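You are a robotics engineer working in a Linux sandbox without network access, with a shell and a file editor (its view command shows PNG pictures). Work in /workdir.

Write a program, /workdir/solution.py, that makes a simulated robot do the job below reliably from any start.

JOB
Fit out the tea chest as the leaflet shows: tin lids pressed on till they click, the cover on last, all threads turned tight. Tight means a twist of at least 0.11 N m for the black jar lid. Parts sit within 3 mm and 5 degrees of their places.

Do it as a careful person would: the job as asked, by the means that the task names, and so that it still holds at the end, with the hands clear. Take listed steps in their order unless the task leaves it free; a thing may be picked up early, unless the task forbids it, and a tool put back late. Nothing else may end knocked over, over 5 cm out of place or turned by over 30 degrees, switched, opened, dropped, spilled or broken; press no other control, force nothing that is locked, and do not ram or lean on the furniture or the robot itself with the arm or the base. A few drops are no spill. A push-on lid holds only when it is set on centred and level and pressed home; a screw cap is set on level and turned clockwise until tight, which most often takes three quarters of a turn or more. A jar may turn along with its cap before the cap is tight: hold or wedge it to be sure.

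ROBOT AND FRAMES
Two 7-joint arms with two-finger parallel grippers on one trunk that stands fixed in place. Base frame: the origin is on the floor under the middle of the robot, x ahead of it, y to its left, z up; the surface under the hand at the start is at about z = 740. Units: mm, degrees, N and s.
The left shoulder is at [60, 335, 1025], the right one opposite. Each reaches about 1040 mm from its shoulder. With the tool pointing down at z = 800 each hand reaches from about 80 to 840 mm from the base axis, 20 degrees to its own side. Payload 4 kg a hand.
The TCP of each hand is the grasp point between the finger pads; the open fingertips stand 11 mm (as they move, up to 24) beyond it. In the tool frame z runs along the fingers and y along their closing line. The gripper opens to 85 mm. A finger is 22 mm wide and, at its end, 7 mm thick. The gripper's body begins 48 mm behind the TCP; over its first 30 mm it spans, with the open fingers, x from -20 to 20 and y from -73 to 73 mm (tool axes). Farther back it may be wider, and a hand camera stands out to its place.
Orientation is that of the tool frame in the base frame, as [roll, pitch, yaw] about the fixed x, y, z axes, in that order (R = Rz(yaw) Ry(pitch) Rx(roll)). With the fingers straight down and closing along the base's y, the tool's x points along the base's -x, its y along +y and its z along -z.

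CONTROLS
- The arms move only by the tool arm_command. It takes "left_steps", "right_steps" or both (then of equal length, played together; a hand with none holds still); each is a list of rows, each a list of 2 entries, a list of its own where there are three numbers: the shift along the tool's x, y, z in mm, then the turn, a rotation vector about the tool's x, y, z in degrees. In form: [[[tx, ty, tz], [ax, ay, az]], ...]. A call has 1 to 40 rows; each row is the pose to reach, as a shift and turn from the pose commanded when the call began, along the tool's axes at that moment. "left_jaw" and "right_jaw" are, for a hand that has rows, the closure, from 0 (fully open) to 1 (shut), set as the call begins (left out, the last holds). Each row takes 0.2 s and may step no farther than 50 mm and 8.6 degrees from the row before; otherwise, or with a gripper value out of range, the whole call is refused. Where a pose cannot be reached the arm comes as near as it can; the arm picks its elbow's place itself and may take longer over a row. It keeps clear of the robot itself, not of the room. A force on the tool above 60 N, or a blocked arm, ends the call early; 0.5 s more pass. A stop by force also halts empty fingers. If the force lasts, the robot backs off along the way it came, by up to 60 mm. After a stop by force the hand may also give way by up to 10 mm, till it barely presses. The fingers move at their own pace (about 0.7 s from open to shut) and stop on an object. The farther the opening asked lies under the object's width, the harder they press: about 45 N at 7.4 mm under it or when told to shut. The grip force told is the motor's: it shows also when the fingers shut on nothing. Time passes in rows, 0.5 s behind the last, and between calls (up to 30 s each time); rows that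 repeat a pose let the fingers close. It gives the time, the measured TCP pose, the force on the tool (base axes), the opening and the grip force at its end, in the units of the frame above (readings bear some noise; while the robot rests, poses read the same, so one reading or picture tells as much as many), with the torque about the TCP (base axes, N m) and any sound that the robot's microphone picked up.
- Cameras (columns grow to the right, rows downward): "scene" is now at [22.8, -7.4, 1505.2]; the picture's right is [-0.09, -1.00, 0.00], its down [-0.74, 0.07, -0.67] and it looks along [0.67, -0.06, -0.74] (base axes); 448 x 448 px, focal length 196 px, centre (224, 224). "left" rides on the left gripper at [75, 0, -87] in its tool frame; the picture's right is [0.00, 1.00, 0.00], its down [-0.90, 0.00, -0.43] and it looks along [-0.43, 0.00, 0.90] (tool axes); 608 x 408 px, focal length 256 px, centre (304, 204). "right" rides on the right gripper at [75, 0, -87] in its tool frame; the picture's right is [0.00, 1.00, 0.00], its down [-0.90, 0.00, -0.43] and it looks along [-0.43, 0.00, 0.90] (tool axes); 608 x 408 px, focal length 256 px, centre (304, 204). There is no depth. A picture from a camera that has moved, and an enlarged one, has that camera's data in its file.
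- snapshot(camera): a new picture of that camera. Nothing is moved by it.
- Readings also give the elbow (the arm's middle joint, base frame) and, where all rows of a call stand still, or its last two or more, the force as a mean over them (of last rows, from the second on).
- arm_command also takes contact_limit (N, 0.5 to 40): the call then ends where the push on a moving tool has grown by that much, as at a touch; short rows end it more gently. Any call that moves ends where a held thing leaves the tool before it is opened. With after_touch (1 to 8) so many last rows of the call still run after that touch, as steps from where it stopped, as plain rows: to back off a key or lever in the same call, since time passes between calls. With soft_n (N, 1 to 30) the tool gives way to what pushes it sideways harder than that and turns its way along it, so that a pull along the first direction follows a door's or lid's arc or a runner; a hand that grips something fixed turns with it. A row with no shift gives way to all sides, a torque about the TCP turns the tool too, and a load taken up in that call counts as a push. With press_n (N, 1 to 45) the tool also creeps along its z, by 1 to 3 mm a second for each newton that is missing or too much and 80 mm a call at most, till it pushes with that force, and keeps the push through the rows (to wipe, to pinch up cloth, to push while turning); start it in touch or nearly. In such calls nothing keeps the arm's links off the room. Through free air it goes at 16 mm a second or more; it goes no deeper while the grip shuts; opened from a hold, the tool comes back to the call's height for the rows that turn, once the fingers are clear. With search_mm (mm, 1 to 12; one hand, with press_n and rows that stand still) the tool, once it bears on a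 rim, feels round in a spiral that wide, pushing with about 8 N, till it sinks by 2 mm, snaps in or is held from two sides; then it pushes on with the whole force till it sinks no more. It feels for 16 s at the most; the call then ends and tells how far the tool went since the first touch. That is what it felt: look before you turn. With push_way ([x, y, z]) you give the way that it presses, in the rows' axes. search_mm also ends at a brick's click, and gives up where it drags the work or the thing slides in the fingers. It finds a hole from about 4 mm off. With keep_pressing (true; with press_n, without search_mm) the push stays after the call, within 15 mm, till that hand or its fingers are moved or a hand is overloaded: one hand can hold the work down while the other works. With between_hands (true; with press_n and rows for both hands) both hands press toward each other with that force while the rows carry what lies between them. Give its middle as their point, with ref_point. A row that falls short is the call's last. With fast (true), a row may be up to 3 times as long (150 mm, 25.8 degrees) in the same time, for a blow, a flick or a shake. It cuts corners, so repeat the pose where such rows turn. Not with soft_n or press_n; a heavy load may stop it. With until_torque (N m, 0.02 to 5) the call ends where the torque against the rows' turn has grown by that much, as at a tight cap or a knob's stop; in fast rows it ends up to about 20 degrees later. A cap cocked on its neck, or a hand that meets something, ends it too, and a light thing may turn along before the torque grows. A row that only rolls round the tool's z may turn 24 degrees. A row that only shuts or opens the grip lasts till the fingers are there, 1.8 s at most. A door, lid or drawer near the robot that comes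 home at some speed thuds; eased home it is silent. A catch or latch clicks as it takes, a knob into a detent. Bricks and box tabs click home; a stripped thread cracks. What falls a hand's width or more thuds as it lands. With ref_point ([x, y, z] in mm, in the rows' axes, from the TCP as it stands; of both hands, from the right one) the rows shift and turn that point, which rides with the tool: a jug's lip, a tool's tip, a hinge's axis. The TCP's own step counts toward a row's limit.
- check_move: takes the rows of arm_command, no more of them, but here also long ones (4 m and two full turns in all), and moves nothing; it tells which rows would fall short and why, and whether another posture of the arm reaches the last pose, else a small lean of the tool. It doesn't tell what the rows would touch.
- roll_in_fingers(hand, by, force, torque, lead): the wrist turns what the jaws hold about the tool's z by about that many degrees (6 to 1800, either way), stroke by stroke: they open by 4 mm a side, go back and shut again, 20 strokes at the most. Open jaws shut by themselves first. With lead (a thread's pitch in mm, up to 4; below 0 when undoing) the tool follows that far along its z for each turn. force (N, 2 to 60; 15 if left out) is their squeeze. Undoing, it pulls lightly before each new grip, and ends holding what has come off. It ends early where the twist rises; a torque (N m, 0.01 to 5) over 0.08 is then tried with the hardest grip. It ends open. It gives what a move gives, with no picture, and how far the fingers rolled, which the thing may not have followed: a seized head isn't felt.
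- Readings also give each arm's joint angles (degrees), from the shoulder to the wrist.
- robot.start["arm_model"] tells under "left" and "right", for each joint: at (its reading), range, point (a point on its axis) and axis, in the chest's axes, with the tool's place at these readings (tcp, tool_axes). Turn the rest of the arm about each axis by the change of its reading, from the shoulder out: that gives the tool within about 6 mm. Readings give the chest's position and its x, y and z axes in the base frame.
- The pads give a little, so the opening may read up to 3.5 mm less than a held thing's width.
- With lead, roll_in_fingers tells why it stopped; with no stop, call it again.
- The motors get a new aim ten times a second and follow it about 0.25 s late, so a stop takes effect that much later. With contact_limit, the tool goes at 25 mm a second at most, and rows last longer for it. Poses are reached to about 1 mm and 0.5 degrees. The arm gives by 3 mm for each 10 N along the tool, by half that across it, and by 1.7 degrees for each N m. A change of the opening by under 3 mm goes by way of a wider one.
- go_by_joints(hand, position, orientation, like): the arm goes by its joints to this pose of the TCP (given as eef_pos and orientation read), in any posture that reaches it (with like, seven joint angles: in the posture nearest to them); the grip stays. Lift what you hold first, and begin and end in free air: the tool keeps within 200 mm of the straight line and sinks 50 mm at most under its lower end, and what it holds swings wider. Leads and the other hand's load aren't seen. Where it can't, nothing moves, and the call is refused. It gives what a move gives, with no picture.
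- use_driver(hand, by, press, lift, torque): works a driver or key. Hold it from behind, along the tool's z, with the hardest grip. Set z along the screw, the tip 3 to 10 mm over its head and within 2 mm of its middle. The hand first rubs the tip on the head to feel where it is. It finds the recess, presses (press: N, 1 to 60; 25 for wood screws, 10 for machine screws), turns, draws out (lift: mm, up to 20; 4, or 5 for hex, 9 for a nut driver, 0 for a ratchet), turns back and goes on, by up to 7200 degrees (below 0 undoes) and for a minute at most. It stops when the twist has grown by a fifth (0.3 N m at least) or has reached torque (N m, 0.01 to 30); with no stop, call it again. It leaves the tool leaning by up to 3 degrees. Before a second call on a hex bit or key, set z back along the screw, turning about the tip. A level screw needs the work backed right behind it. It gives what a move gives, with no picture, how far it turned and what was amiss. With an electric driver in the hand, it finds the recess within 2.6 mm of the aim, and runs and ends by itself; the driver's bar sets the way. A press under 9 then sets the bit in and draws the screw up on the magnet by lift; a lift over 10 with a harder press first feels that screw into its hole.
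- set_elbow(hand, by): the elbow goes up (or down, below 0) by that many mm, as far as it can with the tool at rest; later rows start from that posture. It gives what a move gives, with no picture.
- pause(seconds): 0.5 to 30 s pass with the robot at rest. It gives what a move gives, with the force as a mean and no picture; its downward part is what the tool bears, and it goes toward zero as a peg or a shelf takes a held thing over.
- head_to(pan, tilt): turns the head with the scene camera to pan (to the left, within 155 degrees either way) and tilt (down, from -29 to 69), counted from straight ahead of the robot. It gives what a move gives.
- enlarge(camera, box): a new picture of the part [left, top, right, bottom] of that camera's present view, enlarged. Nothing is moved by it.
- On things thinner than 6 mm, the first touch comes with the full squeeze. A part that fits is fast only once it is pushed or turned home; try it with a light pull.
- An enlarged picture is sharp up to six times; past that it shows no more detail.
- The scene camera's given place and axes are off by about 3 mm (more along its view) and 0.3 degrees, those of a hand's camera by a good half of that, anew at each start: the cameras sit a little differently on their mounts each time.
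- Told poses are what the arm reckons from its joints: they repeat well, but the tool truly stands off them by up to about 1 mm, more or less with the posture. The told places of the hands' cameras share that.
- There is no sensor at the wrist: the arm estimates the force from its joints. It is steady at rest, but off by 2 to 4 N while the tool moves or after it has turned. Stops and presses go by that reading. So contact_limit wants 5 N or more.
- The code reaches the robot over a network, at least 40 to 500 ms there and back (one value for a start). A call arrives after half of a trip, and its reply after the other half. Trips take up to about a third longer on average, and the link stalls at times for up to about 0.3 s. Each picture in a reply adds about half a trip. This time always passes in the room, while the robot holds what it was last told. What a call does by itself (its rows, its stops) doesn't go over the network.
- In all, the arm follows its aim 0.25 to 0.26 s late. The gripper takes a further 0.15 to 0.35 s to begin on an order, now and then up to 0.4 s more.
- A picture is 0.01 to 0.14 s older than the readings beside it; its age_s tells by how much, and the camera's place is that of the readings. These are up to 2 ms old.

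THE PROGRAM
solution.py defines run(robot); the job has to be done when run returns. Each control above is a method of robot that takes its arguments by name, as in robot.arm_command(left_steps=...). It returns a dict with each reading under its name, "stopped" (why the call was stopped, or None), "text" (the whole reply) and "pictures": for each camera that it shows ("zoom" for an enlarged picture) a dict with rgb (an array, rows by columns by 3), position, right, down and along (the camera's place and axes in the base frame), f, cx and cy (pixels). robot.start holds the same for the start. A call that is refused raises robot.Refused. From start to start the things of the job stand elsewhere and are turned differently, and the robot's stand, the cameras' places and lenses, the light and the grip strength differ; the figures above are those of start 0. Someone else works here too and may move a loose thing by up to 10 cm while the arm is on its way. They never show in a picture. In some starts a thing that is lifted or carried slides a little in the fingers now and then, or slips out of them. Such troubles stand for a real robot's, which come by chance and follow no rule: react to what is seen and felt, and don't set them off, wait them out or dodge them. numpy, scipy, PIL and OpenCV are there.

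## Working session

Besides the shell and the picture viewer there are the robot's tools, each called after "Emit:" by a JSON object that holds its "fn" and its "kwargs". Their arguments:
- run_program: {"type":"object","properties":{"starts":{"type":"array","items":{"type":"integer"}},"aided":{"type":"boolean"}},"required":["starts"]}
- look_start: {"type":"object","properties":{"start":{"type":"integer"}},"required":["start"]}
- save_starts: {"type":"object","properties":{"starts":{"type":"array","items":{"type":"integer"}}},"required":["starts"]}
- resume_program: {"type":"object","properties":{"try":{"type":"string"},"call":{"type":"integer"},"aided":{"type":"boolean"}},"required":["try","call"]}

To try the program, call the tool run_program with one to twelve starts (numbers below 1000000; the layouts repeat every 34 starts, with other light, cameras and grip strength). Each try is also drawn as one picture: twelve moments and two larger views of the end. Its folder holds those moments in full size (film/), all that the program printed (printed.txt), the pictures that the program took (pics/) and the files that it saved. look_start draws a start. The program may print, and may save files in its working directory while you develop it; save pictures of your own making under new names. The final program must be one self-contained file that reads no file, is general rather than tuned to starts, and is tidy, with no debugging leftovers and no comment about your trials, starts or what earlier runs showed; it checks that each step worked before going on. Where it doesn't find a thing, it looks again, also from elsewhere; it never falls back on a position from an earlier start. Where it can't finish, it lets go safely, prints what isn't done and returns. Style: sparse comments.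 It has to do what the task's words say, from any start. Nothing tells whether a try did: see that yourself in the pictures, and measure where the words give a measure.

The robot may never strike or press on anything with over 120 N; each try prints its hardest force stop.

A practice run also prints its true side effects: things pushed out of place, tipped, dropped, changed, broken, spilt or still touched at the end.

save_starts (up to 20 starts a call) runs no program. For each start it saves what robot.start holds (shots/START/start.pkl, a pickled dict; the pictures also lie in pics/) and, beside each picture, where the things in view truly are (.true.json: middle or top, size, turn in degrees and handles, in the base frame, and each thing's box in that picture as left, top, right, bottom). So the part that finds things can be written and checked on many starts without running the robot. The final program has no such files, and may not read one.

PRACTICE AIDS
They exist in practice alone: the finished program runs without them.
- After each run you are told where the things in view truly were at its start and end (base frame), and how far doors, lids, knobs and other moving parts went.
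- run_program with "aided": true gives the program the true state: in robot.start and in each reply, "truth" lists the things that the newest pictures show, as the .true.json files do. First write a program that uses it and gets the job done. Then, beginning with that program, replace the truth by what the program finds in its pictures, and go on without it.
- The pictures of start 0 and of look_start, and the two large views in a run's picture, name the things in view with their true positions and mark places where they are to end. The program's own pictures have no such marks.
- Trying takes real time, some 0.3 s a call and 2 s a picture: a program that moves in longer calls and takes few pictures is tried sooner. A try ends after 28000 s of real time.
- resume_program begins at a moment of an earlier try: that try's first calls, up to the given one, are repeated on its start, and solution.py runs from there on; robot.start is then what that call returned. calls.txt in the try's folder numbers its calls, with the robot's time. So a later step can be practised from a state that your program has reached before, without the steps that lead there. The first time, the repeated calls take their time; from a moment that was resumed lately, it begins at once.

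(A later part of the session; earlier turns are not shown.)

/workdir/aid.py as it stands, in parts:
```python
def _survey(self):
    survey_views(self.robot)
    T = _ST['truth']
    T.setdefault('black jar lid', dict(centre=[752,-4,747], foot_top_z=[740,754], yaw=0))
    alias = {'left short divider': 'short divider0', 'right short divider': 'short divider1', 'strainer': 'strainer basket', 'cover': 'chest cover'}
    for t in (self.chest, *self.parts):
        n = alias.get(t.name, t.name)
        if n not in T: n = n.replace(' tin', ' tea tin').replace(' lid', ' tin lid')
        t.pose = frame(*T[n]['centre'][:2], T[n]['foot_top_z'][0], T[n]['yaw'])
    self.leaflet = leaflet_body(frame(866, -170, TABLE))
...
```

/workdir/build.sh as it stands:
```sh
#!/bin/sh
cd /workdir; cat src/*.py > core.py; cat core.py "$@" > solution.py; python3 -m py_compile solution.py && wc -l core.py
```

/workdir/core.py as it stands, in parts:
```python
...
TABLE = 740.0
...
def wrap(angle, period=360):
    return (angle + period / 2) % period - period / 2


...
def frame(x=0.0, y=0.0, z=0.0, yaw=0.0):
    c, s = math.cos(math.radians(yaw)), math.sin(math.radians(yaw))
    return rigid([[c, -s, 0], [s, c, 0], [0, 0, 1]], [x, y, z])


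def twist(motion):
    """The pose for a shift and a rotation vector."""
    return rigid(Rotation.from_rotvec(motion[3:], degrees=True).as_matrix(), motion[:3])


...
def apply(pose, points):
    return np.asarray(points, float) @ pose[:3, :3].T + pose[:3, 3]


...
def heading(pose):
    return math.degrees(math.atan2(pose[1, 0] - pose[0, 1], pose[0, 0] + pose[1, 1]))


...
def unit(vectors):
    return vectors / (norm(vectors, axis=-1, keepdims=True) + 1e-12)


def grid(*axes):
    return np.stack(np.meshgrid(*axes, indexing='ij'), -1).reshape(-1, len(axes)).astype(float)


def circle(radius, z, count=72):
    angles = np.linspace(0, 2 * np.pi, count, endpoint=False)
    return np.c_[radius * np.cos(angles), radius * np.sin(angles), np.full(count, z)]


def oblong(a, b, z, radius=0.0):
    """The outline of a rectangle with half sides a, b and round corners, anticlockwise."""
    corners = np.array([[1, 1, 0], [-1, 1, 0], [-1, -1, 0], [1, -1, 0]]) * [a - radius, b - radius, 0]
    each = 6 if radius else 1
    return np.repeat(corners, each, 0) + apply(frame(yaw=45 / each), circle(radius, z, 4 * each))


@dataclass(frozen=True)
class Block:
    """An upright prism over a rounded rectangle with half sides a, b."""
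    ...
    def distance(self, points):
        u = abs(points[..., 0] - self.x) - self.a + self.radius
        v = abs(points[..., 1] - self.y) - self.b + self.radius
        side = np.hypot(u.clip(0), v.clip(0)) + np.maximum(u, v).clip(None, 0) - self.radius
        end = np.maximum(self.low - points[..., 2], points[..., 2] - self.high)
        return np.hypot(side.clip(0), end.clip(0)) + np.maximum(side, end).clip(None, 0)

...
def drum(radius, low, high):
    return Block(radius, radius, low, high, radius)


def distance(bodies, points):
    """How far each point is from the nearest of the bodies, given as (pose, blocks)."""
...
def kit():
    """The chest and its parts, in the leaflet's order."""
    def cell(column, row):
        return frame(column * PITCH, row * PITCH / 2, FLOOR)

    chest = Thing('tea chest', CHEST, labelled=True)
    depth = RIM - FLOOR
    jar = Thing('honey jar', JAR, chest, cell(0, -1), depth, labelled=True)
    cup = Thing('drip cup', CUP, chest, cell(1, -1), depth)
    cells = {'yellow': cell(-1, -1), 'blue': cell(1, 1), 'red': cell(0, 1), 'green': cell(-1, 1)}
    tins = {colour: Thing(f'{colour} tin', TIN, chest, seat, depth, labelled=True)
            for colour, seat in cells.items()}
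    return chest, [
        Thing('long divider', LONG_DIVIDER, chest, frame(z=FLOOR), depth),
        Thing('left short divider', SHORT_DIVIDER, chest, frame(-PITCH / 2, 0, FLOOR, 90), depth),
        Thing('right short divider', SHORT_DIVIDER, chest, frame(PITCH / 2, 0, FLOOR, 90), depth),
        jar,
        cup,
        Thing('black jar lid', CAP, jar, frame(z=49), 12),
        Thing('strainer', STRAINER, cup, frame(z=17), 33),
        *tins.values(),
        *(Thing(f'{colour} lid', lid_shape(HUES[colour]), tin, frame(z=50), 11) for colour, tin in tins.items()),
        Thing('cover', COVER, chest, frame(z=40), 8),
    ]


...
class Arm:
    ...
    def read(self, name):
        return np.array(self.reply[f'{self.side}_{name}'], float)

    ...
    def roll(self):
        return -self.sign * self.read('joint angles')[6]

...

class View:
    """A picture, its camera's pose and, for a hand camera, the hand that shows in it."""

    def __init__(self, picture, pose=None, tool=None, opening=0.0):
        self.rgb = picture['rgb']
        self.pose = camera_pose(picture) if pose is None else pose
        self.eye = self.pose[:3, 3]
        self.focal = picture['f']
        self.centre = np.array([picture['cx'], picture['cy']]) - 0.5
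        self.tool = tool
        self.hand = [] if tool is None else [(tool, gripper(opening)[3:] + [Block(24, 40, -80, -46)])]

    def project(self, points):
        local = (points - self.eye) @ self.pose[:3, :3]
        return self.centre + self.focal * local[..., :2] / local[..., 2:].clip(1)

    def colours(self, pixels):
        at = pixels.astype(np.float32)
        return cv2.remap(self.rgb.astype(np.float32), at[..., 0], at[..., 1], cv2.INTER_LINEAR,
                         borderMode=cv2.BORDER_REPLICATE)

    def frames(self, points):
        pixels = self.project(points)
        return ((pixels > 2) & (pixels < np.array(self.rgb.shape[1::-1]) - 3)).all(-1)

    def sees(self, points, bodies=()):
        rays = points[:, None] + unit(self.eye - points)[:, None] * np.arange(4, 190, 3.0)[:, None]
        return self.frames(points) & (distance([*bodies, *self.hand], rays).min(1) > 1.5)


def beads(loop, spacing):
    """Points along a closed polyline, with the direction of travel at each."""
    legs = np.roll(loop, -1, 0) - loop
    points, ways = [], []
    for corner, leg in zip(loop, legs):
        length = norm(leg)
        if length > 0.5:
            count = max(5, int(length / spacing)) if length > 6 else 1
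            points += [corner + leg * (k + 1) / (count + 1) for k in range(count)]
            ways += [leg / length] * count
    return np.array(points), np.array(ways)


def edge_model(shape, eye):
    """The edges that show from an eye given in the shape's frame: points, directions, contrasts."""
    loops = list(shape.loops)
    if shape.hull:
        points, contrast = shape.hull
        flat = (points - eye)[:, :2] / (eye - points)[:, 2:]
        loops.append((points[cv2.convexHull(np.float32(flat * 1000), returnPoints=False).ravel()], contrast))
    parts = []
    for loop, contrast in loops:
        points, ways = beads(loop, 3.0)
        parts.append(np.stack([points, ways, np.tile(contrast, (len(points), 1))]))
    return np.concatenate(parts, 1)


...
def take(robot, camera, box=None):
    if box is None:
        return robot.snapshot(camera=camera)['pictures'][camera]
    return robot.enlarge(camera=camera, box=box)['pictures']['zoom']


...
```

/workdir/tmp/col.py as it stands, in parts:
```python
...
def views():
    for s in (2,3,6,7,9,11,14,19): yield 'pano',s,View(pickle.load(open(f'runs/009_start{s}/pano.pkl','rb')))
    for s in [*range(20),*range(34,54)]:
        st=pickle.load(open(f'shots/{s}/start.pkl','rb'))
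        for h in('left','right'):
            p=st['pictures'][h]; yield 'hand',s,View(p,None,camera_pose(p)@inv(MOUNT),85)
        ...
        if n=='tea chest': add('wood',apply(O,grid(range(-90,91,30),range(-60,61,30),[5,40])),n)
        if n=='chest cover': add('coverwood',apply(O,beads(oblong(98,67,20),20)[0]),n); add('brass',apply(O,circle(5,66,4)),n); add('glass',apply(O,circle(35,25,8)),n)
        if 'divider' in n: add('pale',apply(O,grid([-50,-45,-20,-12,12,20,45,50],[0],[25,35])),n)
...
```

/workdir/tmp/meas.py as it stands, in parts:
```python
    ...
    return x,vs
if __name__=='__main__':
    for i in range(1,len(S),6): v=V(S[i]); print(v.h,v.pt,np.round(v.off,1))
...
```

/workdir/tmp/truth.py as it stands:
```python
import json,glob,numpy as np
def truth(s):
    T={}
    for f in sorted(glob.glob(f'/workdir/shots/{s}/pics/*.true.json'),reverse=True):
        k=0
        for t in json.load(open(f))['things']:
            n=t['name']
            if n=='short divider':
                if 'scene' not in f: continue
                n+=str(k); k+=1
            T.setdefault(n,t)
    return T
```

View /workdir/tmp/m.png

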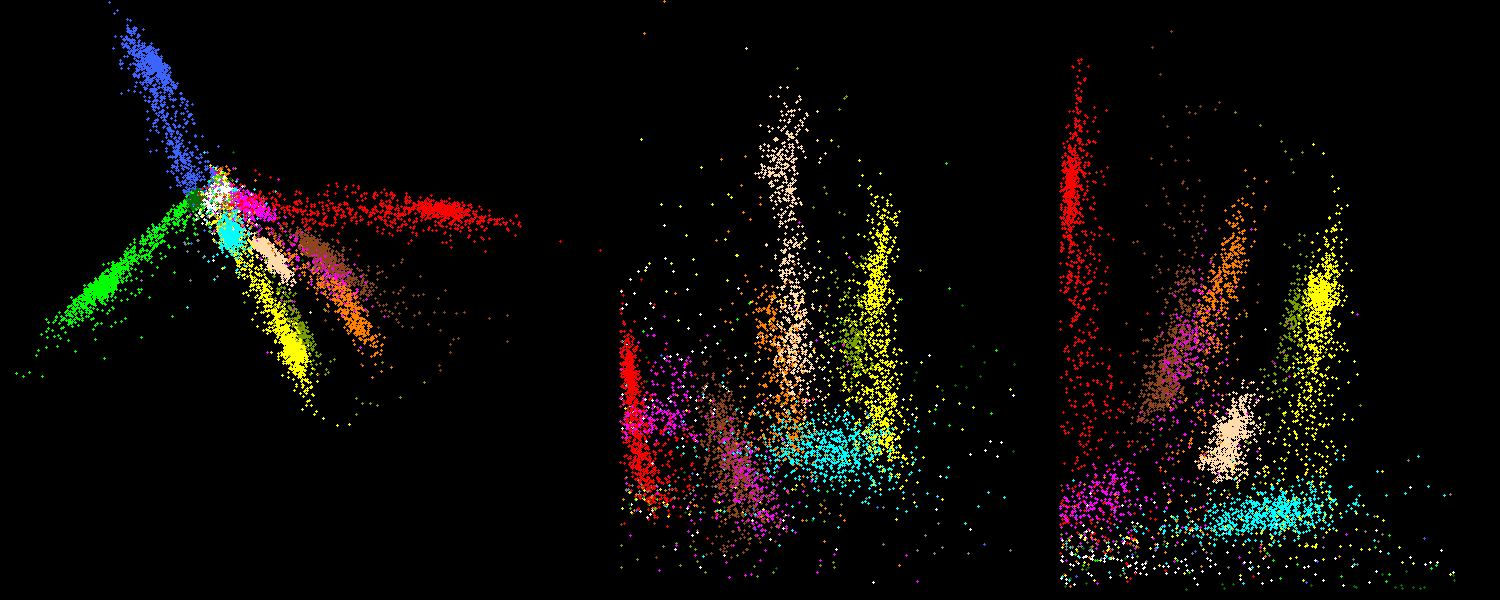

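```bash
cd /workdir && python3 - <<'E'
p='src/a_geom.py'; s=open(p).read()
s=s.replace('''@dataclass(frozen=True)
class Block:''','''def beads(loop, spacing):
    """Points along a closed polyline, with the direction of travel at each."""
    legs = np.roll(loop, -1, 0) - loop
    points, ways = [], []
    for corner, leg in zip(loop, legs):
        length = norm(leg)
        if length > 0.5:
            count = max(5, int(length / spacing)) if length > 2 * spacing else 1
            points += [corner + leg * (k + 1) / (count + 1) for k in range(count)]
            ways += [leg / length] * count
    return np.array(points), np.array(ways)


@dataclass(frozen=True)
class Block:''')
open(p,'w').write(s)
p='src/d_vision.py'; s=open(p).read()
i=s.index('def beads'); j=s.index('def edge_model'); s=s[:i]+s[j:]
s=s.replace('''    def colours(self, pixels):
        at = pixels.astype(np.float32)
        return cv2.remap(self.rgb.astype(np.float32), at[..., 0], at[..., 1], cv2.INTER_LINEAR,
                         borderMode=cv2.BORDER_REPLICATE)
''','''    def colours(self, pixels):
        return sample(self.rgb, pixels)
''').replace("self.rgb = picture['rgb']","self.rgb = np.float32(picture['rgb'])")
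s=s.replace('''class View:''','''def sample(image, pixels):
    return cv2.remap(image, np.float32(pixels), None, cv2.INTER_LINEAR, borderMode=cv2.BORDER_REPLICATE)


class View:''')
open(p,'w').write(s)
E
cat > src/b_parts.py <<'E'
# ---------------------------------------------------------------- the parts
# A part's frame has its origin under its middle; in their places, labels face the chest's -y.

# Ranges of hue, saturation and brightness, with the table's colour taken for white.
PAINTS = {
    'table': ((-200, 200), (-1, .07), (.5, 1.35)),
    'yellow': ((49, 70), (.33, 9), (.15, 9)),
    'blue': ((220, 265), (.22, 9), (.15, 9)),
    'red': ((-10, 14), (.35, 9), (.15, 9)),
    'green': ((118, 165), (.22, 9), (.15, 9)),
    'brass': ((43, 64), (.4, 9), (.2, 9)),
    'honey': ((28, 45), (.62, 9), (.4, 9)),
    'dark wood': ((10, 35), (.36, 9), (0, 1.15)),
    'glazed wood': ((-20, 35), (.14, 9), (0, 1.15)),
    'pale wood': ((30, 48), (.25, .66), (.65, 9)),
    'tea': ((22, 72), (.11, .42), (.25, .95)),
    'white': ((-75, 25), (.05, .26), (1.05, 9)),
    'grey': ((-85, 20), (.05, .28), (.2, 9)),
    'black': ((-200, 200), (-1, .36), (0, .55)),
}

# How red, green and blue change across an edge, from its outside to its inside.
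ANY = (0, 0, 0)
BRIGHTER = (.33, .33, .33)
DARKER = (-.33, -.33, -.33)
REDDER = (1, -.6, -.4)
PALE_WOOD = (.7, .5, -.3)
HONEY = (.5, 0, -1)
HUES = {'yellow': (.7, .5, -.9), 'blue': (-.8, -.2, 1), 'red': REDDER, 'green': (-.8, 1.2, -.4)}


@dataclass(frozen=True, eq=False)
class Patch:
    """Points that show a paint (or, if absent is set, anything else) to an eye that they face."""
    paint: str
    points: np.ndarray
    normals: np.ndarray
    absent: bool = False


def face(paint, *points):
    points = np.concatenate(points)
    return Patch(paint, points, np.tile([0.0, 0, 1], (len(points), 1)))


def wall(paint, *outlines, absent=False):
    points, ways = np.concatenate([beads(outline, 14) for outline in outlines], 1)
    return Patch(paint, points, np.cross(ways, [0, 0, 1]), absent)


def surround(a, b, top, radius=0.0, paint='table', gap=5):
    below, above = (oblong(a + gap, b + gap, z, radius and radius + gap) for z in (0, top))
    return wall(paint, below, above[::-1], absent=paint != 'table')


def disc(paint, radius, z):
    return face(paint, circle(radius, z, 14), circle(radius / 2, z, 6))


@dataclass(frozen=True, eq=False)
class Label:
    outline: np.ndarray     # of the wall that bears it
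    half_angle: float
    heights: tuple          # on the label
    beside: tuple           # heights of bare wall
    step: int               # between the ways that it may face


@dataclass(frozen=True, eq=False)
class Shape:
    blocks: tuple
    patches: tuple
    loops: tuple = ()       # sharp edges, as (closed polyline, contrast)
    hull: tuple = ()        # (points, contrast) of a convex silhouette
    label: Label = None
    period: int = 0         # the turn that leaves its form the same; 0 if any does
    foot: float = 0         # its height over the table before it is fitted
    width: float = 0        # between the fingers
    grip: tuple = (0, 0)    # the band of heights that the pads cover
    sides: tuple = tuple(range(0, 360, 15))
    offsets: tuple = (0,)

    @property
    def skin(self):
        return np.concatenate([block.skin() for block in self.blocks])

    @property
    def radius(self):
        return norm(self.skin[:, :2], axis=1).max()


def divider_shape(half, tops, offsets):
    board = grid(np.linspace(3 - half, half - 3, 12), [0], (14, 25, 36))
    return Shape((Block(half, 4, 0, 38),),
                 (face('pale wood', board), surround(half, 4, 38, paint='pale wood', gap=3)),
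                 loops=tuple((oblong(a, 4, 38) + [x, 0, 0], PALE_WOOD) for x, a in tops),
                 period=180, foot=8, width=8, grip=(20, 38), sides=(0, 180), offsets=offsets)


def tin_shape(colour):
    body = wall(colour, *(circle(24, z, 18) for z in (5, 12, 18, 46)))
    return Shape((drum(25, 0, 50), drum(22, 50, 61)), (body, disc('tea', 16, 60), surround(25, 25, 58, 25)),
                 loops=((circle(20.25, 61), DARKER),), label=Label(circle(25, 0, 180), 57, (25, 39), (17, 46), 1),
                 width=50, grip=(40, 50))


def lid_shape(colour):
    outline = np.r_[circle(25.5, 0.3), circle(25.5, 13), circle(24.9, 14.4), circle(23.5, 15)]
    patches = disc(colour, 22, 15), wall(colour, circle(24, 3, 18)), surround(25, 25, 15, 25)
    return Shape((drum(25.5, 0, 15),), patches, hull=(outline, HUES[colour]), width=51, grip=(3, 14))


LEAFLET = Shape(
    (Block(5, 210, 0, 20),),
    (face('white', grid([3], np.linspace(-205, 205, 40), [6]), grid([30], (-206, 206), [52])),
     face('table', grid([-9], np.linspace(-205, 205, 40), [0])),
     face('table', grid([3], (-220, 220), [6]), grid([30], (-220, 220), [52]))))
CHEST = Shape(
    (Block(101, 70, 0, 10), Block(101, 6, 0, 40, y=64), Block(101, 6, 0, 40, y=-64),
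     Block(6, 70, 0, 40, x=95), Block(6, 70, 0, 40, x=-95), Block(94, 2, 0, 48, y=60.5),
     Block(94, 2, 0, 48, y=-60.5), Block(2, 63, 0, 48, x=91.5), Block(2, 63, 0, 48, x=-91.5)),
    (wall('dark wood', oblong(100, 69, 5), oblong(100, 69, 35)),
     face('dark wood', beads(oblong(97, 66, 41), 14)[0]), surround(101, 70, 44)),
    hull=(np.r_[oblong(101, 70, 0), oblong(101, 70, 40), oblong(95, 64, 46), oblong(93.7, 62.7, 48)], REDDER),
    label=Label(oblong(101, 70, 0), 26, (14, 27), (5, 35), 180), period=180)
LONG_DIVIDER = divider_shape(92, ((-64.3, 27.7), (0, 25.3), (64.3, 27.7)), (0,))
SHORT_DIVIDER = divider_shape(61, ((0, 61),), (-21, 21))
JAR = Shape(
    (Block(25, 25, 0, 49, 4), drum(18, 49, 61)),
    (wall('honey', *(oblong(23, 23, z) for z in (3, 9, 40, 46))), disc('honey', 10, 58), surround(25, 25, 52)),
    loops=((circle(15.5, 61), HONEY),),
    hull=(np.r_[oblong(23, 23, 0, 3), oblong(25, 25, 3, 4), oblong(25, 25, 46, 4), oblong(23, 23, 49, 3)],
          (.7, 0, -.7)),
    label=Label(oblong(25, 25, 0), 34, (16, 32), (8, 41), 90),
    period=90, width=50, grip=(40, 49), sides=(0, 90, 180, 270))
CAP = Shape(
    (drum(22, 0, 14),), (disc('black', 19, 14), wall('black', circle(21, 3, 18)), surround(23, 23, 14, 23)),
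    loops=((circle(21.8, 13.8), ANY),), hull=(np.r_[circle(22, 0), circle(21.8, 13.8)], ANY),
    width=44, grip=(4, 14))
CUP = Shape(
    (drum(25, 0, 50),),
    (wall('grey', *(circle(23, z, 18) for z in (8, 25))), face('white', circle(22, 48, 18)),
     wall('white', circle(24, 42, 18)), surround(25, 25, 50, 25)),
    loops=((circle(22.1, 50), DARKER), (circle(24.8, 49.8), BRIGHTER)), width=50, grip=(40, 50))
STRAINER = Shape(
    (drum(20, 0, 33), drum(24.5, 33, 45)),
    (wall('grey', *(circle(19, z, 18) for z in (8, 20, 32))), disc('grey', 20, 45), surround(24, 24, 45, 24)),
    loops=((circle(21.45, 45), ANY), (circle(24.3, 45), ANY)), width=49, grip=(35, 45))
COVER = Shape(
    (Block(101, 70, 0, 40), drum(11, 40, 69)),
    (wall('dark wood', oblong(100, 69, 5), oblong(100, 69, 34)), disc('brass', 6, 64),
     face('glazed wood', beads(oblong(98, 67, 36), 14)[0]), surround(101, 70, 42)),
    loops=((circle(10.5, 68.6), (.6, .4, -.6)),), hull=(np.r_[oblong(101, 70, 0), oblong(101, 70, 40)], REDDER),
    period=180, width=22, grip=(50, 69))

FLOOR, RIM, PITCH = 10, 48, 62


@dataclass(eq=False)
class Thing:
    name: str
    shape: Shape
    base: 'Thing' = None        # what it is put into or onto
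    seat: np.ndarray = None     # its final pose in the frame of its base
    entry: float = 0            # how far over its seat it first can touch
    pose: np.ndarray = None
    votes: np.ndarray = 0       # for each way that its label may face
    placed: bool = False

    @property
    def body(self):
        return self.pose, self.shape.blocks

    @property
    def home(self):
        return self.base.pose @ self.seat


def kit():
    """The chest and its parts, in the leaflet's order."""
    def cell(column, row):
        return frame(column * PITCH, row * PITCH / 2, FLOOR)

    chest = Thing('tea chest', CHEST)
    depth = RIM - FLOOR
    jar = Thing('honey jar', JAR, chest, cell(0, -1), depth)
    cup = Thing('drip cup', CUP, chest, cell(1, -1), depth)
    cells = {'yellow': cell(-1, -1), 'blue': cell(1, 1), 'red': cell(0, 1), 'green': cell(-1, 1)}
    tins = {colour: Thing(f'{colour} tin', tin_shape(colour), chest, seat, depth) for colour, seat in cells.items()}
    return chest, [
        Thing('long divider', LONG_DIVIDER, chest, frame(z=FLOOR), depth),
        Thing('left short divider', SHORT_DIVIDER, chest, frame(-PITCH / 2, 0, FLOOR, 90), depth),
        Thing('right short divider', SHORT_DIVIDER, chest, frame(PITCH / 2, 0, FLOOR, 90), depth),
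        jar,
        cup,
        Thing('black jar lid', CAP, jar, frame(z=49), 12),
        Thing('strainer', STRAINER, cup, frame(z=18), 32),
        *tins.values(),
        *(Thing(f'{colour} lid', lid_shape(colour), tin, frame(z=50), 11) for colour, tin in tins.items()),
        Thing('cover', COVER, chest, frame(z=40), 8),
    ]


E
cat > src/e_survey.py <<'E'
# ---------------------------------------------------------------- finding things by their colours

WORK_X, WORK_Y = np.arange(260, 1080, 6), np.arange(-750, 750, 6)


def panorama(robot):
    """The table as the head sees it, pieced together from enlarged pictures."""
    whole = View(take(robot, 'scene'))
    size = len(whole.rgb)
    pixels = whole.project(grid((280, 1120), (-760, 760), (TABLE, TABLE + 70))).clip(0, size)
    side = int(np.ptp(pixels[:, 0]) / 3)
    rows = min(3, math.ceil(np.ptp(pixels[:, 1]) / side))
    left, top = int(pixels[:, 0].min()), int(min(pixels[:, 1].min(), size - rows * side))
    tiles = [[take(robot, 'scene', [x, y, x + side, y + side]) for x in range(left, left + 3 * side, side)]
             for y in range(top, top + rows * side, side)]
    return View(dict(tiles[0][0], rgb=np.vstack([np.hstack([tile['rgb'] for tile in row]) for row in tiles])))


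def table_colour(view, rgb):
    """The table's colour all over a view, as a smooth fit."""
    size = np.array(rgb.shape[1::-1])

    def terms(pixels):
        u, v = (pixels / size - 0.5).T
        return np.stack([u * 0 + 1, u, v, u * u, u * v, v * v], 1)

    points = grid(range(300, 960, 14), range(-540, 540, 14), [TABLE])
    points = points[view.frames(points)]
    pixels = view.project(points[view.sees(points)])
    logs = np.log(sample(rgb, pixels[None])[0])
    fit = np.median(logs, 0)
    for limit in (0.12, 0.08, 0.06, 0.05):
        off = logs - fit
        bare = (np.ptp(off, axis=1) < limit) & (abs(off.mean(1)) < 4 * limit)
        rows = terms(pixels[bare])
        weights = np.linalg.solve(rows.T @ rows + np.diag([1e-6, .1, .1, .1, .1, .1]), rows.T @ logs[bare])
        fit = terms(pixels) @ weights
    coarse = terms(grid(np.arange(.5, 16), np.arange(.5, 16))[:, ::-1] / 16 * size) @ weights
    return cv2.resize(np.float32(np.exp(coarse)).reshape(16, 16, 3), tuple(size))


def within(values, limits, softness):
    return (0.5 + np.minimum(values - limits[0], limits[1] - values) / softness).clip(0, 1)


class Survey:
    """Finds things in a view by laying their patches of paint over it."""

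    def __init__(self, view):
        self.view = view
        rgb = cv2.GaussianBlur(view.rgb, (0, 0), 0.9) + 2
        red, green, blue = cv2.split(rgb / table_colour(view, rgb))
        brightness = (red + green + blue) / 3
        saturation = np.hypot(red - green, green - blue) / brightness
        hue = np.degrees(np.arctan2(green - blue, red - green))
        self.maps = {}
        for paint, (hues, saturations, brightnesses) in PAINTS.items():
            middle = sum(hues) / 2
            self.maps[paint] = cv2.GaussianBlur(
                within(middle + wrap(hue - middle), hues, 5) * within(brightness, brightnesses, 0.3 * brightness)
                * within(saturation, saturations, 0.03 + 0.2 * saturation), (0, 0), 1)

    def explain(self, points):
        """Leave the outline round the points out of further searches."""
        outline = cv2.convexHull(np.int32(self.view.project(points)))
        for paint, image in self.maps.items():
            cv2.fillConvexPoly(image, outline, 0.7 if paint == 'table' else 0.15)

    def rate(self, shape, places):
        """How well the shape fits at each (x, y, yaw), from 0 to 1."""
        rating = np.ones(len(places))
        for yaw in np.unique(places[:, 2]):
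            rows = places[:, 2] == yaw
            pose = frame(z=TABLE + shape.foot, yaw=yaw)
            for patch in shape.patches:
                points = apply(pose, patch.points) + (places[rows] * [1, 1, 0])[:, None]
                facing = ((self.view.eye - points) * (patch.normals @ pose[:3, :3].T)).sum(2) > 0
                shown = abs(patch.absent - sample(self.maps[patch.paint], self.view.project(points)))
                rating[rows] *= (shown * facing * self.view.frames(points)).sum(1) / facing.sum(1).clip(1)
        return rating ** (1 / len(shape.patches))

    def spread(self, paint, height, width):
        """Places all over the table, and the share of a paint round each."""
        points = grid(WORK_X, WORK_Y, [TABLE + height]).reshape(len(WORK_X), -1, 3)
        shown = sample(self.maps[paint], self.view.project(points)) * self.view.frames(points)
        return points[..., :2].reshape(-1, 2), ndimage.uniform_filter(shown, int(width / 6), mode='constant').ravel()

    def find(self, shape):
        """The pose where a shape fits best, and how well it does."""
        first = shape.patches[0]
        spots, share = self.spread(first.paint, shape.foot + first.points[:, 2].mean(), min(200, 2 * shape.radius))
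        spots = spots[np.argsort(-share)[:(share > 0.12).sum()][:9000 if not shape.period else 2500]]
        if not len(spots):
            return None, 0.0
        places = np.concatenate([np.c_[spots, np.full(len(spots), yaw)] for yaw in range(0, shape.period or 1, 9)])
        near = grid(*[np.linspace(-4, 4, 7)] * 2, np.linspace(-6, 6, 9) if shape.period else [0])
        places = (places[np.argsort(-self.rate(shape, places))[:6], None] + near).reshape(-1, 3)
        rating = self.rate(shape, places)
        best = places[rating.argmax()]
        x, y, yaw = places[(rating > rating.max() - 0.01) & (norm(places - best, axis=1) < 8)].mean(0)
        return frame(x, y, TABLE + shape.foot, yaw), rating.max()


def label_votes(view, label, pose, bodies):
    """How much a view speaks for each way that a label may face, as turns from the frame's -y."""
    points, ways = beads(label.outline, 1.5)
    normals = np.cross(ways, [0, 0, 1])
    columns = apply(pose, points[:, None] + np.outer(label.heights + label.beside, [0, 0, 1]))
    outward = normals @ pose[:3, :3].T
    sight = view.eye - columns[:, 0]
    seen = ((unit(sight) * outward).sum(1) > 0.15) & ((unit(sight * [1, 1, 0]) * outward).sum(1) > 0.35)
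    for level in range(4):
        seen &= view.sees(columns[:, level], bodies)
    logs = np.log(8 + sample(cv2.GaussianBlur(view.rgb, (0, 0), 0.8), view.project(columns)))
    contrast = (logs[:, :2].mean(1) - logs[:, 2:].mean(1)).max(1)
    evidence = seen * ((contrast - 0.3) / 0.2).clip(-1, 1)
    angles = np.degrees(np.arctan2(points[:, 0], -points[:, 1]))
    return (abs(wrap(angles - np.arange(0, 360, label.step)[:, None])) < label.half_angle) @ evidence


def label_way(label, votes):
    """The likeliest turn of a label, and how far that may be off."""
    turns = np.arange(0, 360, label.step)
    votes = votes + 0 * turns
    likely = np.exp(1j * np.radians(turns[votes > votes.max() - 2]))
    return np.angle(likely.sum(), deg=True), abs(np.angle(likely / (likely.sum() + 1e-6), deg=True)).max()


def leaflet_body(foot):
    return foot @ twist([0, 0, 0, 0, 30, 0]), (Block(30, 212, 0, 300, x=28),)


E
./build.sh; cat > tmp/tsurvey.py <<'E'
import sys,pickle,time,glob; sys.path.insert(0,'/workdir'); sys.path.insert(0,'/workdir/tmp')
from core import *
from truth import truth
alias = {'strainer': 'strainer basket', 'cover': 'chest cover'}
def tname(n,T,pose):
    if 'short' in n: return min((k for k in T if 'short' in k),key=lambda k:norm(pose[:2,3]-T[k]['centre'][:2]))
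    n=alias.get(n,n)
    return n if n in T else n.replace(' tin',' tea tin').replace(' lid',' tin lid')
def order(chest,parts):
    P={t.name:t for t in parts}
    return [*parts[7:11],P['honey jar'],*parts[11:15],P['cover'],chest,*parts[:3],P['drip cup'],P['black jar lid'],P['strainer']]
if __name__=='__main__':
  for s in (2,3,6,7,9,11,14,19):
    v=View(pickle.load(open(f'runs/009_start{s}/pano.pkl','rb'))); T=truth(s); t0=time.time()
    S=Survey(v); chest,parts=kit(); out=[]
    p,r=S.find(LEAFLET); out.append(f'leaf {p[:2,3].round()} {r:.2f}')
    for t in order(chest,parts):
        p,r=S.find(t.shape)
        if p is None: out.append(t.name+' NONE'); continue
        S.explain(apply(p,t.shape.skin)); n=tname(t.name,T,p); t.pose=p; r2=S.find(t.shape)[1] if len(sys.argv)>1 else 0
        e=norm(p[:2,3]-T[n]['centre'][:2]) if n in T else -1
        a=f'/{wrap(heading(p)-T[n]["yaw"],t.shape.period):.0f}' if t.shape.period else ''
        out.append(f"{''.join(w[:2] for w in t.name.split())} {e:.0f}{a} {r*100:.0f}:{r2*100:.0f}")
    print(s,f'{time.time()-t0:.1f}s',' | '.join(out)); out=[]
    for t in (chest,*parts):
        if t.shape.label:
            w,d=label_way(t.shape.label,label_votes(v,t.shape.label,t.pose,[o.body for o in (chest,*parts) if o is not t]))
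            out.append(f"{t.name[:3]} {wrap(heading(t.pose)+w-T[tname(t.name,T,t.pose)]['yaw']):.0f}±{d:.0f}")
    print('    labels',out)
E
python3 tmp/tsurvey.py 2
```

```text
1088 core.py
2 9.5s leaf [ 917. -146.] 0.86 | yeti 2 81:39 | blti 3 86:28 | reti 4 89:28 | grti 7 67:28 | hoja 5/6 91:44 | yeli 3 93:37 | blli 5 76:34 | reli 1 94:32 | grli 2 94:32 | co 10/2 85:50 | tech 5/0 92:38 | lodi 10/-0 91:80 | leshdi 10/0 95:92 | rishdi 8/-1 92:44 | drcu 8 95:82 | bljali -1 93:63 | st 13 87:80
    labels ['tea 0±0', 'hon -84±90', 'yel -8±5', 'blu -6±5', 'red -4±5', 'gre 56±63']
3 10.4s leaf [ 908. -154.] 0.83 | yeti 4 87:28 | blti 5 67:28 | reti 1 79:28 | grti 2 73:28 | hoja 1/4 90:36 | yeli -1 89:36 | blli 4 95:33 | reli 5 89:31 | grli 3 95:32 | co 0/-1 93:50 | tech 1/0 91:38 | lodi 3/-2 87:77 | leshdi 3/-3 92:91 | rishdi 3/-1 91:52 | drcu 1 94:82 | bljali 3 93:63 | st 3 89:79
    labels ['tea 0±0', 'hon 49±45', 'yel 6±5', 'blu -6±5', 'red -4±4', 'gre 46±58']
6 9.9s leaf [ 802. -251.] 1.00 | yeti 6 89:28 | blti 8 91:28 | reti 7 94:28 | grti 6 91:30 | hoja 8/0 94:38 | yeli 11 85:34 | blli 8 91:35 | reli 7 96:35 | grli 9 95:32 | co 7/0 92:37 | tech 6/0 87:40 | lodi 2/-0 92:80 | leshdi 2/-0 97:94 | rishdi 2/0 94:41 | drcu 4 97:82 | bljali -1 87:63 | st 3 91:81
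    labels ['tea -90±180', 'hon 45±45', 'yel -4±5', 'blu -15±58', 'red -54±61', 'gre 6±5']
7 11.3s leaf [ 811. -244.] 0.88 | yeti 4 91:39 | blti 3 90:29 | reti 4 83:34 | grti 4 95:31 | hoja 4/-1 84:34 | yeli 2 94:34 | blli 2 97:34 | reli 4 93:37 | grli 4 97:35 | co 428/-21 40:68 | tech 3/-1 82:75 | lodi 7/-0 88:77 | leshdi 7/-0 92:93 | rishdi 6/0 93:46 | drcu 4 96:83 | bljali -1 72:59 | st 7 88:81
    labels ['tea -91±180', 'hon 44±45', 'yel 89±180', 'blu 6±5', 'red 8±4', 'gre -173±180']
9 9.6s leaf [ 861. -204.] 0.80 | yeti 3 86:27 | blti 1 87:30 | reti 2 79:28 | grti 3 80:28 | hoja 3/2 70:36 | yeli 1 89:34 | blli 2 96:33 | reli 2 93:32 | grli 2 94:32 | co 6/1 86:48 | tech 3/0 90:34 | lodi 2/-0 86:77 | leshdi 4/0 91:90 | rishdi 3/-1 90:39 | drcu 5 95:78 | bljali -1 93:63 | st 3 87:77
    labels ['tea 0±0', 'hon 2±0', 'yel -4±5', 'blu 7±3', 'red 55±59', 'gre -4±3']
11 9.7s leaf [ 833. -212.] 0.98 | yeti 14 87:28 | blti 11 93:28 | reti 12 90:29 | grti 12 90:28 | hoja 14/-13 90:42 | yeli 13 86:34 | blli 14 88:36 | reli 10 95:36 | grli 11 95:34 | co 15/-0 93:38 | tech 13/0 89:36 | lodi 15/-0 96:82 | leshdi 14/-0 98:96 | rishdi 14/-0 96:41 | drcu 12 96:81 | bljali -1 88:63 | st 19 90:79
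    labels ['tea 90±180', 'hon -13±90', 'yel -20±58', 'blu 52±58', 'red 6±4', 'gre 9±59']
14 8.6s leaf [ 858. -108.] 0.93 | yeti 7 84:27 | blti 7 78:28 | reti 8 76:28 | grti 7 90:28 | hoja 8/5 86:35 | yeli 9 89:33 | blli 6 94:34 | reli 7 90:32 | grli 7 95:31 | co 7/1 84:45 | tech 5/-0 81:36 | lodi 8/-1 82:77 | leshdi 9/-1 89:89 | rishdi 6/0 89:46 | drcu 5 95:81 | bljali -1 89:59 | st 6 89:79
    labels ['tea 180±0', 'hon -40±45', 'yel -6±5', 'blu 2±5', 'red -8±5', 'gre -21±58']
19 10.3s leaf [ 860. -202.] 0.93 | yeti 3 88:28 | blti 1 76:29 | reti 1 83:28 | grti 1 91:28 | hoja 1/-4 58:38 | yeli 2 87:33 | blli 1 96:32 | reli -1 88:34 | grli 2 93:33 | co 335/12 50:59 | tech 95/-4 61:48 | lodi 3/-0 84:78 | leshdi 2/0 93:91 | rishdi 2/0 91:40 | drcu 2 97:81 | bljali 2 93:63 | st 2 85:79
    labels ['tea -94±180', 'hon -121±180', 'yel -8±5', 'blu 4±4', 'red 6±5', 'gre 6±5']
```

```bash
cd /workdir && cat > tmp/maps.py <<'E'
import sys,pickle; sys.path.insert(0,'/workdir')
from core import *
col={'table':(0,70,0),'yellow':(255,255,0),'blue':(0,80,255),'red':(255,0,0),'green':(0,255,0),'honey':(255,128,0),'dark wood':(140,70,30),'glazed wood':(60,0,60),'pale wood':(255,220,170),'tea':(0,255,255),'white':(130,130,130),'grey':(120,120,120),'black':(0,0,130)}
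def paint(S):
    return sum(S.maps[k][...,None]*np.array(c) for k,c in col.items()).clip(0,255).astype(np.uint8)
if __name__=='__main__':
    ims=[]
    for s in (7,19):
        S=Survey(View(pickle.load(open(f'runs/009_start{s}/pano.pkl','rb')))); ims.append(paint(S)[:560])
    cv2.imwrite('tmp/m.png',np.vstack(ims)[...,::-1])
E
python3 tmp/maps.py
```

```text
(no output)
```

View /workdir/tmp/m.png

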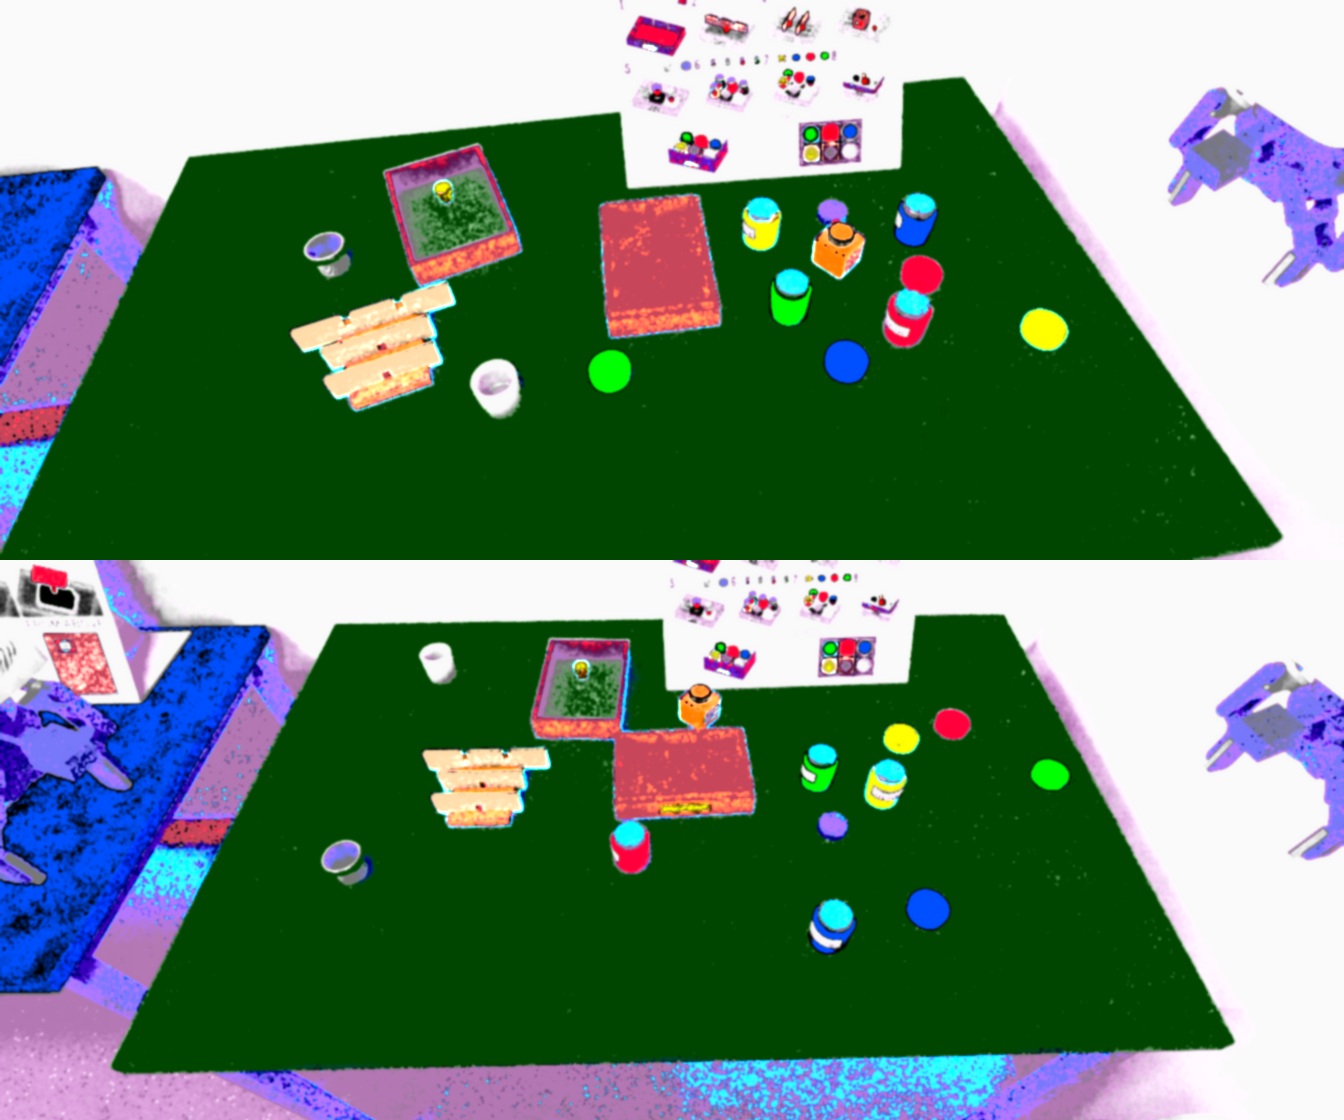

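```bash
cd /workdir && python3 - <<'E'
p='src/e_survey.py'; s=open(p).read()
i=s.index("    def spread("); j=s.index("def label_votes")
s=s[:i]+'''    def share(self, paint, height, width):
        """How much of a paint shows round each of the spots."""
        points = SPOTS + [0, 0, height]
        shown = sample(self.maps[paint], self.view.project(points)) * self.view.frames(points)
        return ndimage.uniform_filter(shown, math.ceil(width / 6), mode='nearest')

    def table_top(self):
        """Which of the spots lie on the table."""
        bare = self.share('table', 0, 40) > 0.7
        beyond = np.logical_or.accumulate
        inside = beyond(bare, 0) & beyond(bare, 1) & beyond(bare[:, ::-1], 1)[:, ::-1]
        return ndimage.binary_erosion(inside, iterations=2)

    def find(self, shape, area):
        """The pose in an area where a shape fits best, and how well it does."""
        first = shape.patches[0]
        share = self.share(first.paint, shape.foot + first.points[:, 2].mean(), np.ptp(first.points[:, 0]))
        spots = SPOTS[area & (share > 0.12)][:, :2]
        if not len(spots):
            return None, 0.0
        places = np.concatenate([np.c_[spots, np.full(len(spots), yaw)] for yaw in range(0, shape.period or 1, 9)])
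        near = grid(*[np.linspace(-4, 4, 7)] * 2, np.linspace(-6, 6, 9) if shape.period else [0])
        places = (places[np.argsort(-self.rate(shape, places))[:6], None] + near).reshape(-1, 3)
        rating = self.rate(shape, places)
        best = places[rating.argmax()]
        x, y, yaw = places[(rating >= 0.98 * rating.max()) & (norm(places - best, axis=1) < 8)].mean(0)
        return frame(x, y, TABLE + shape.foot, yaw), rating.max()


'''+s[j:]
s=s.replace("WORK_X, WORK_Y = np.arange(260, 1080, 6), np.arange(-750, 750, 6)","SPOTS = grid(range(260, 1070, 6), range(-780, 780, 6), [TABLE]).reshape(135, 260, 3)")
s=s.replace("return rating ** (1 / len(shape.patches))","return np.sqrt(rating)")
open(p,'w').write(s)
p='src/b_parts.py'; s=open(p).read()
s=s.replace("""    (wall('dark wood', oblong(100, 69, 5), oblong(100, 69, 34)), disc('brass', 6, 64),""","""    (disc('brass', 6, 66), wall('dark wood', oblong(100, 69, 5), oblong(100, 69, 34)),""")
open(p,'w').write(s)
p='tmp/tsurvey.py'; s=open(p).read()
s=s.replace("p,r=S.find(LEAFLET);","area=S.table_top(); p,r=S.find(LEAFLET,area); area&=distance([(p,[Block(300,210,0,9,x=300)])],SPOTS)>15;").replace("S.find(t.shape)","S.find(t.shape,area)")
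open(p,'w').write(s)
E
./build.sh; python3 tmp/tsurvey.py 2 | grep -v labels
```

```text
1095 core.py
2 9.1s leaf [ 917. -146.] 0.80 | yeti 2 73:24 | blti 3 80:15 | reti 4 84:15 | grti 7 54:15 | hoja 5/6 87:29 | yeli 3 90:22 | blli 5 66:20 | reli 1 91:18 | grli 2 91:18 | co 8/2 74:25 | tech 5/0 88:24 | lodi 10/-0 91:80 | leshdi 9/-1 95:92 | rishdi 8/-1 92:44 | drcu 8 91:40 | bljali -1 89:46 | st 12 81:54
3 7.5s leaf [ 908. -154.] 0.75 | yeti 4 81:15 | blti 5 54:15 | reti 1 70:15 | grti 2 62:15 | hoja 0/4 86:22 | yeli -1 83:22 | blli 4 93:19 | reli 5 85:17 | grli 3 93:18 | co 1/-0 87:25 | tech 1/0 86:24 | lodi 3/-2 87:77 | leshdi 3/-3 92:92 | rishdi 2/-0 92:52 | drcu 1 89:53 | bljali 3 90:43 | st 3 84:61
6 7.4s leaf [ 801. -251.] 1.00 | yeti 6 84:15 | blti 8 87:15 | reti 7 91:15 | grti 6 86:17 | hoja 7/0 91:24 | yeli 11 78:20 | blli 8 87:21 | reli 8 95:18 | grli 9 92:18 | co 7/-0 85:14 | tech 6/0 81:26 | lodi 3/0 92:80 | leshdi 2/-0 97:94 | rishdi 2/0 94:42 | drcu 4 94:51 | bljali -1 81:35 | st 3 87:54
7 7.0s leaf [ 810. -244.] 0.82 | yeti 4 87:24 | blti 3 85:15 | reti 3 76:20 | grti 4 92:17 | hoja 4/-2 77:20 | yeli 2 92:20 | blli 3 96:20 | reli 4 89:22 | grli 4 95:20 | co 4/-0 94:16 | tech 3/-0 96:22 | lodi 7/-0 88:77 | leshdi 7/0 92:93 | rishdi 6/0 93:46 | drcu 4 92:58 | bljali -1 60:42 | st 7 82:66
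9 7.8s leaf [ 861. -204.] 0.71 | yeti 3 80:14 | blti 1 81:16 | reti 2 70:15 | grti 3 71:15 | hoja 3/2 58:22 | yeli 2 84:20 | blli 2 94:19 | reli 2 90:18 | grli 2 91:18 | co 6/1 74:23 | tech 3/0 85:20 | lodi 2/0 86:77 | leshdi 4/0 91:90 | rishdi 3/-1 90:39 | drcu 5 91:48 | bljali -1 90:45 | st 3 81:53
11 8.3s leaf [ 833. -212.] 0.97 | yeti 14 82:15 | blti 8 85:15 | reti 12 86:15 | grti 12 86:15 | hoja 14/-14 85:27 | yeli 13 80:20 | blli 14 83:21 | reli 10 92:22 | grli 11 93:20 | co 15/0 87:14 | tech 13/0 84:22 | lodi 15/-0 96:82 | leshdi 14/-1 98:96 | rishdi 14/-0 96:43 | drcu 12 92:49 | bljali -1 83:45 | st 19 85:57
14 8.4s leaf [ 858. -109.] 0.90 | yeti 7 77:14 | blti 7 69:15 | reti 8 67:15 | grti 7 85:15 | hoja 7/6 80:21 | yeli 9 85:19 | blli 7 91:21 | reli 7 85:18 | grli 7 93:17 | co 7/1 86:20 | tech 5/-0 73:21 | lodi 9/-1 82:77 | leshdi 9/-1 89:89 | rishdi 5/-0 89:45 | drcu 5 90:52 | bljali -1 84:45 | st 6 84:57
19 8.6s leaf [ 860. -201.] 0.90 | yeti 3 83:15 | blti 1 66:16 | reti 1 76:15 | grti 1 86:15 | hoja 1/-4 44:24 | yeli 2 82:19 | blli 1 94:21 | reli -1 82:20 | grli 2 89:19 | co 2/8 60:25 | tech 2/0 84:22 | lodi 3/-0 84:78 | leshdi 2/0 93:91 | rishdi 2/-0 91:40 | drcu 2 94:49 | bljali 2 89:39 | st 2 79:53
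```

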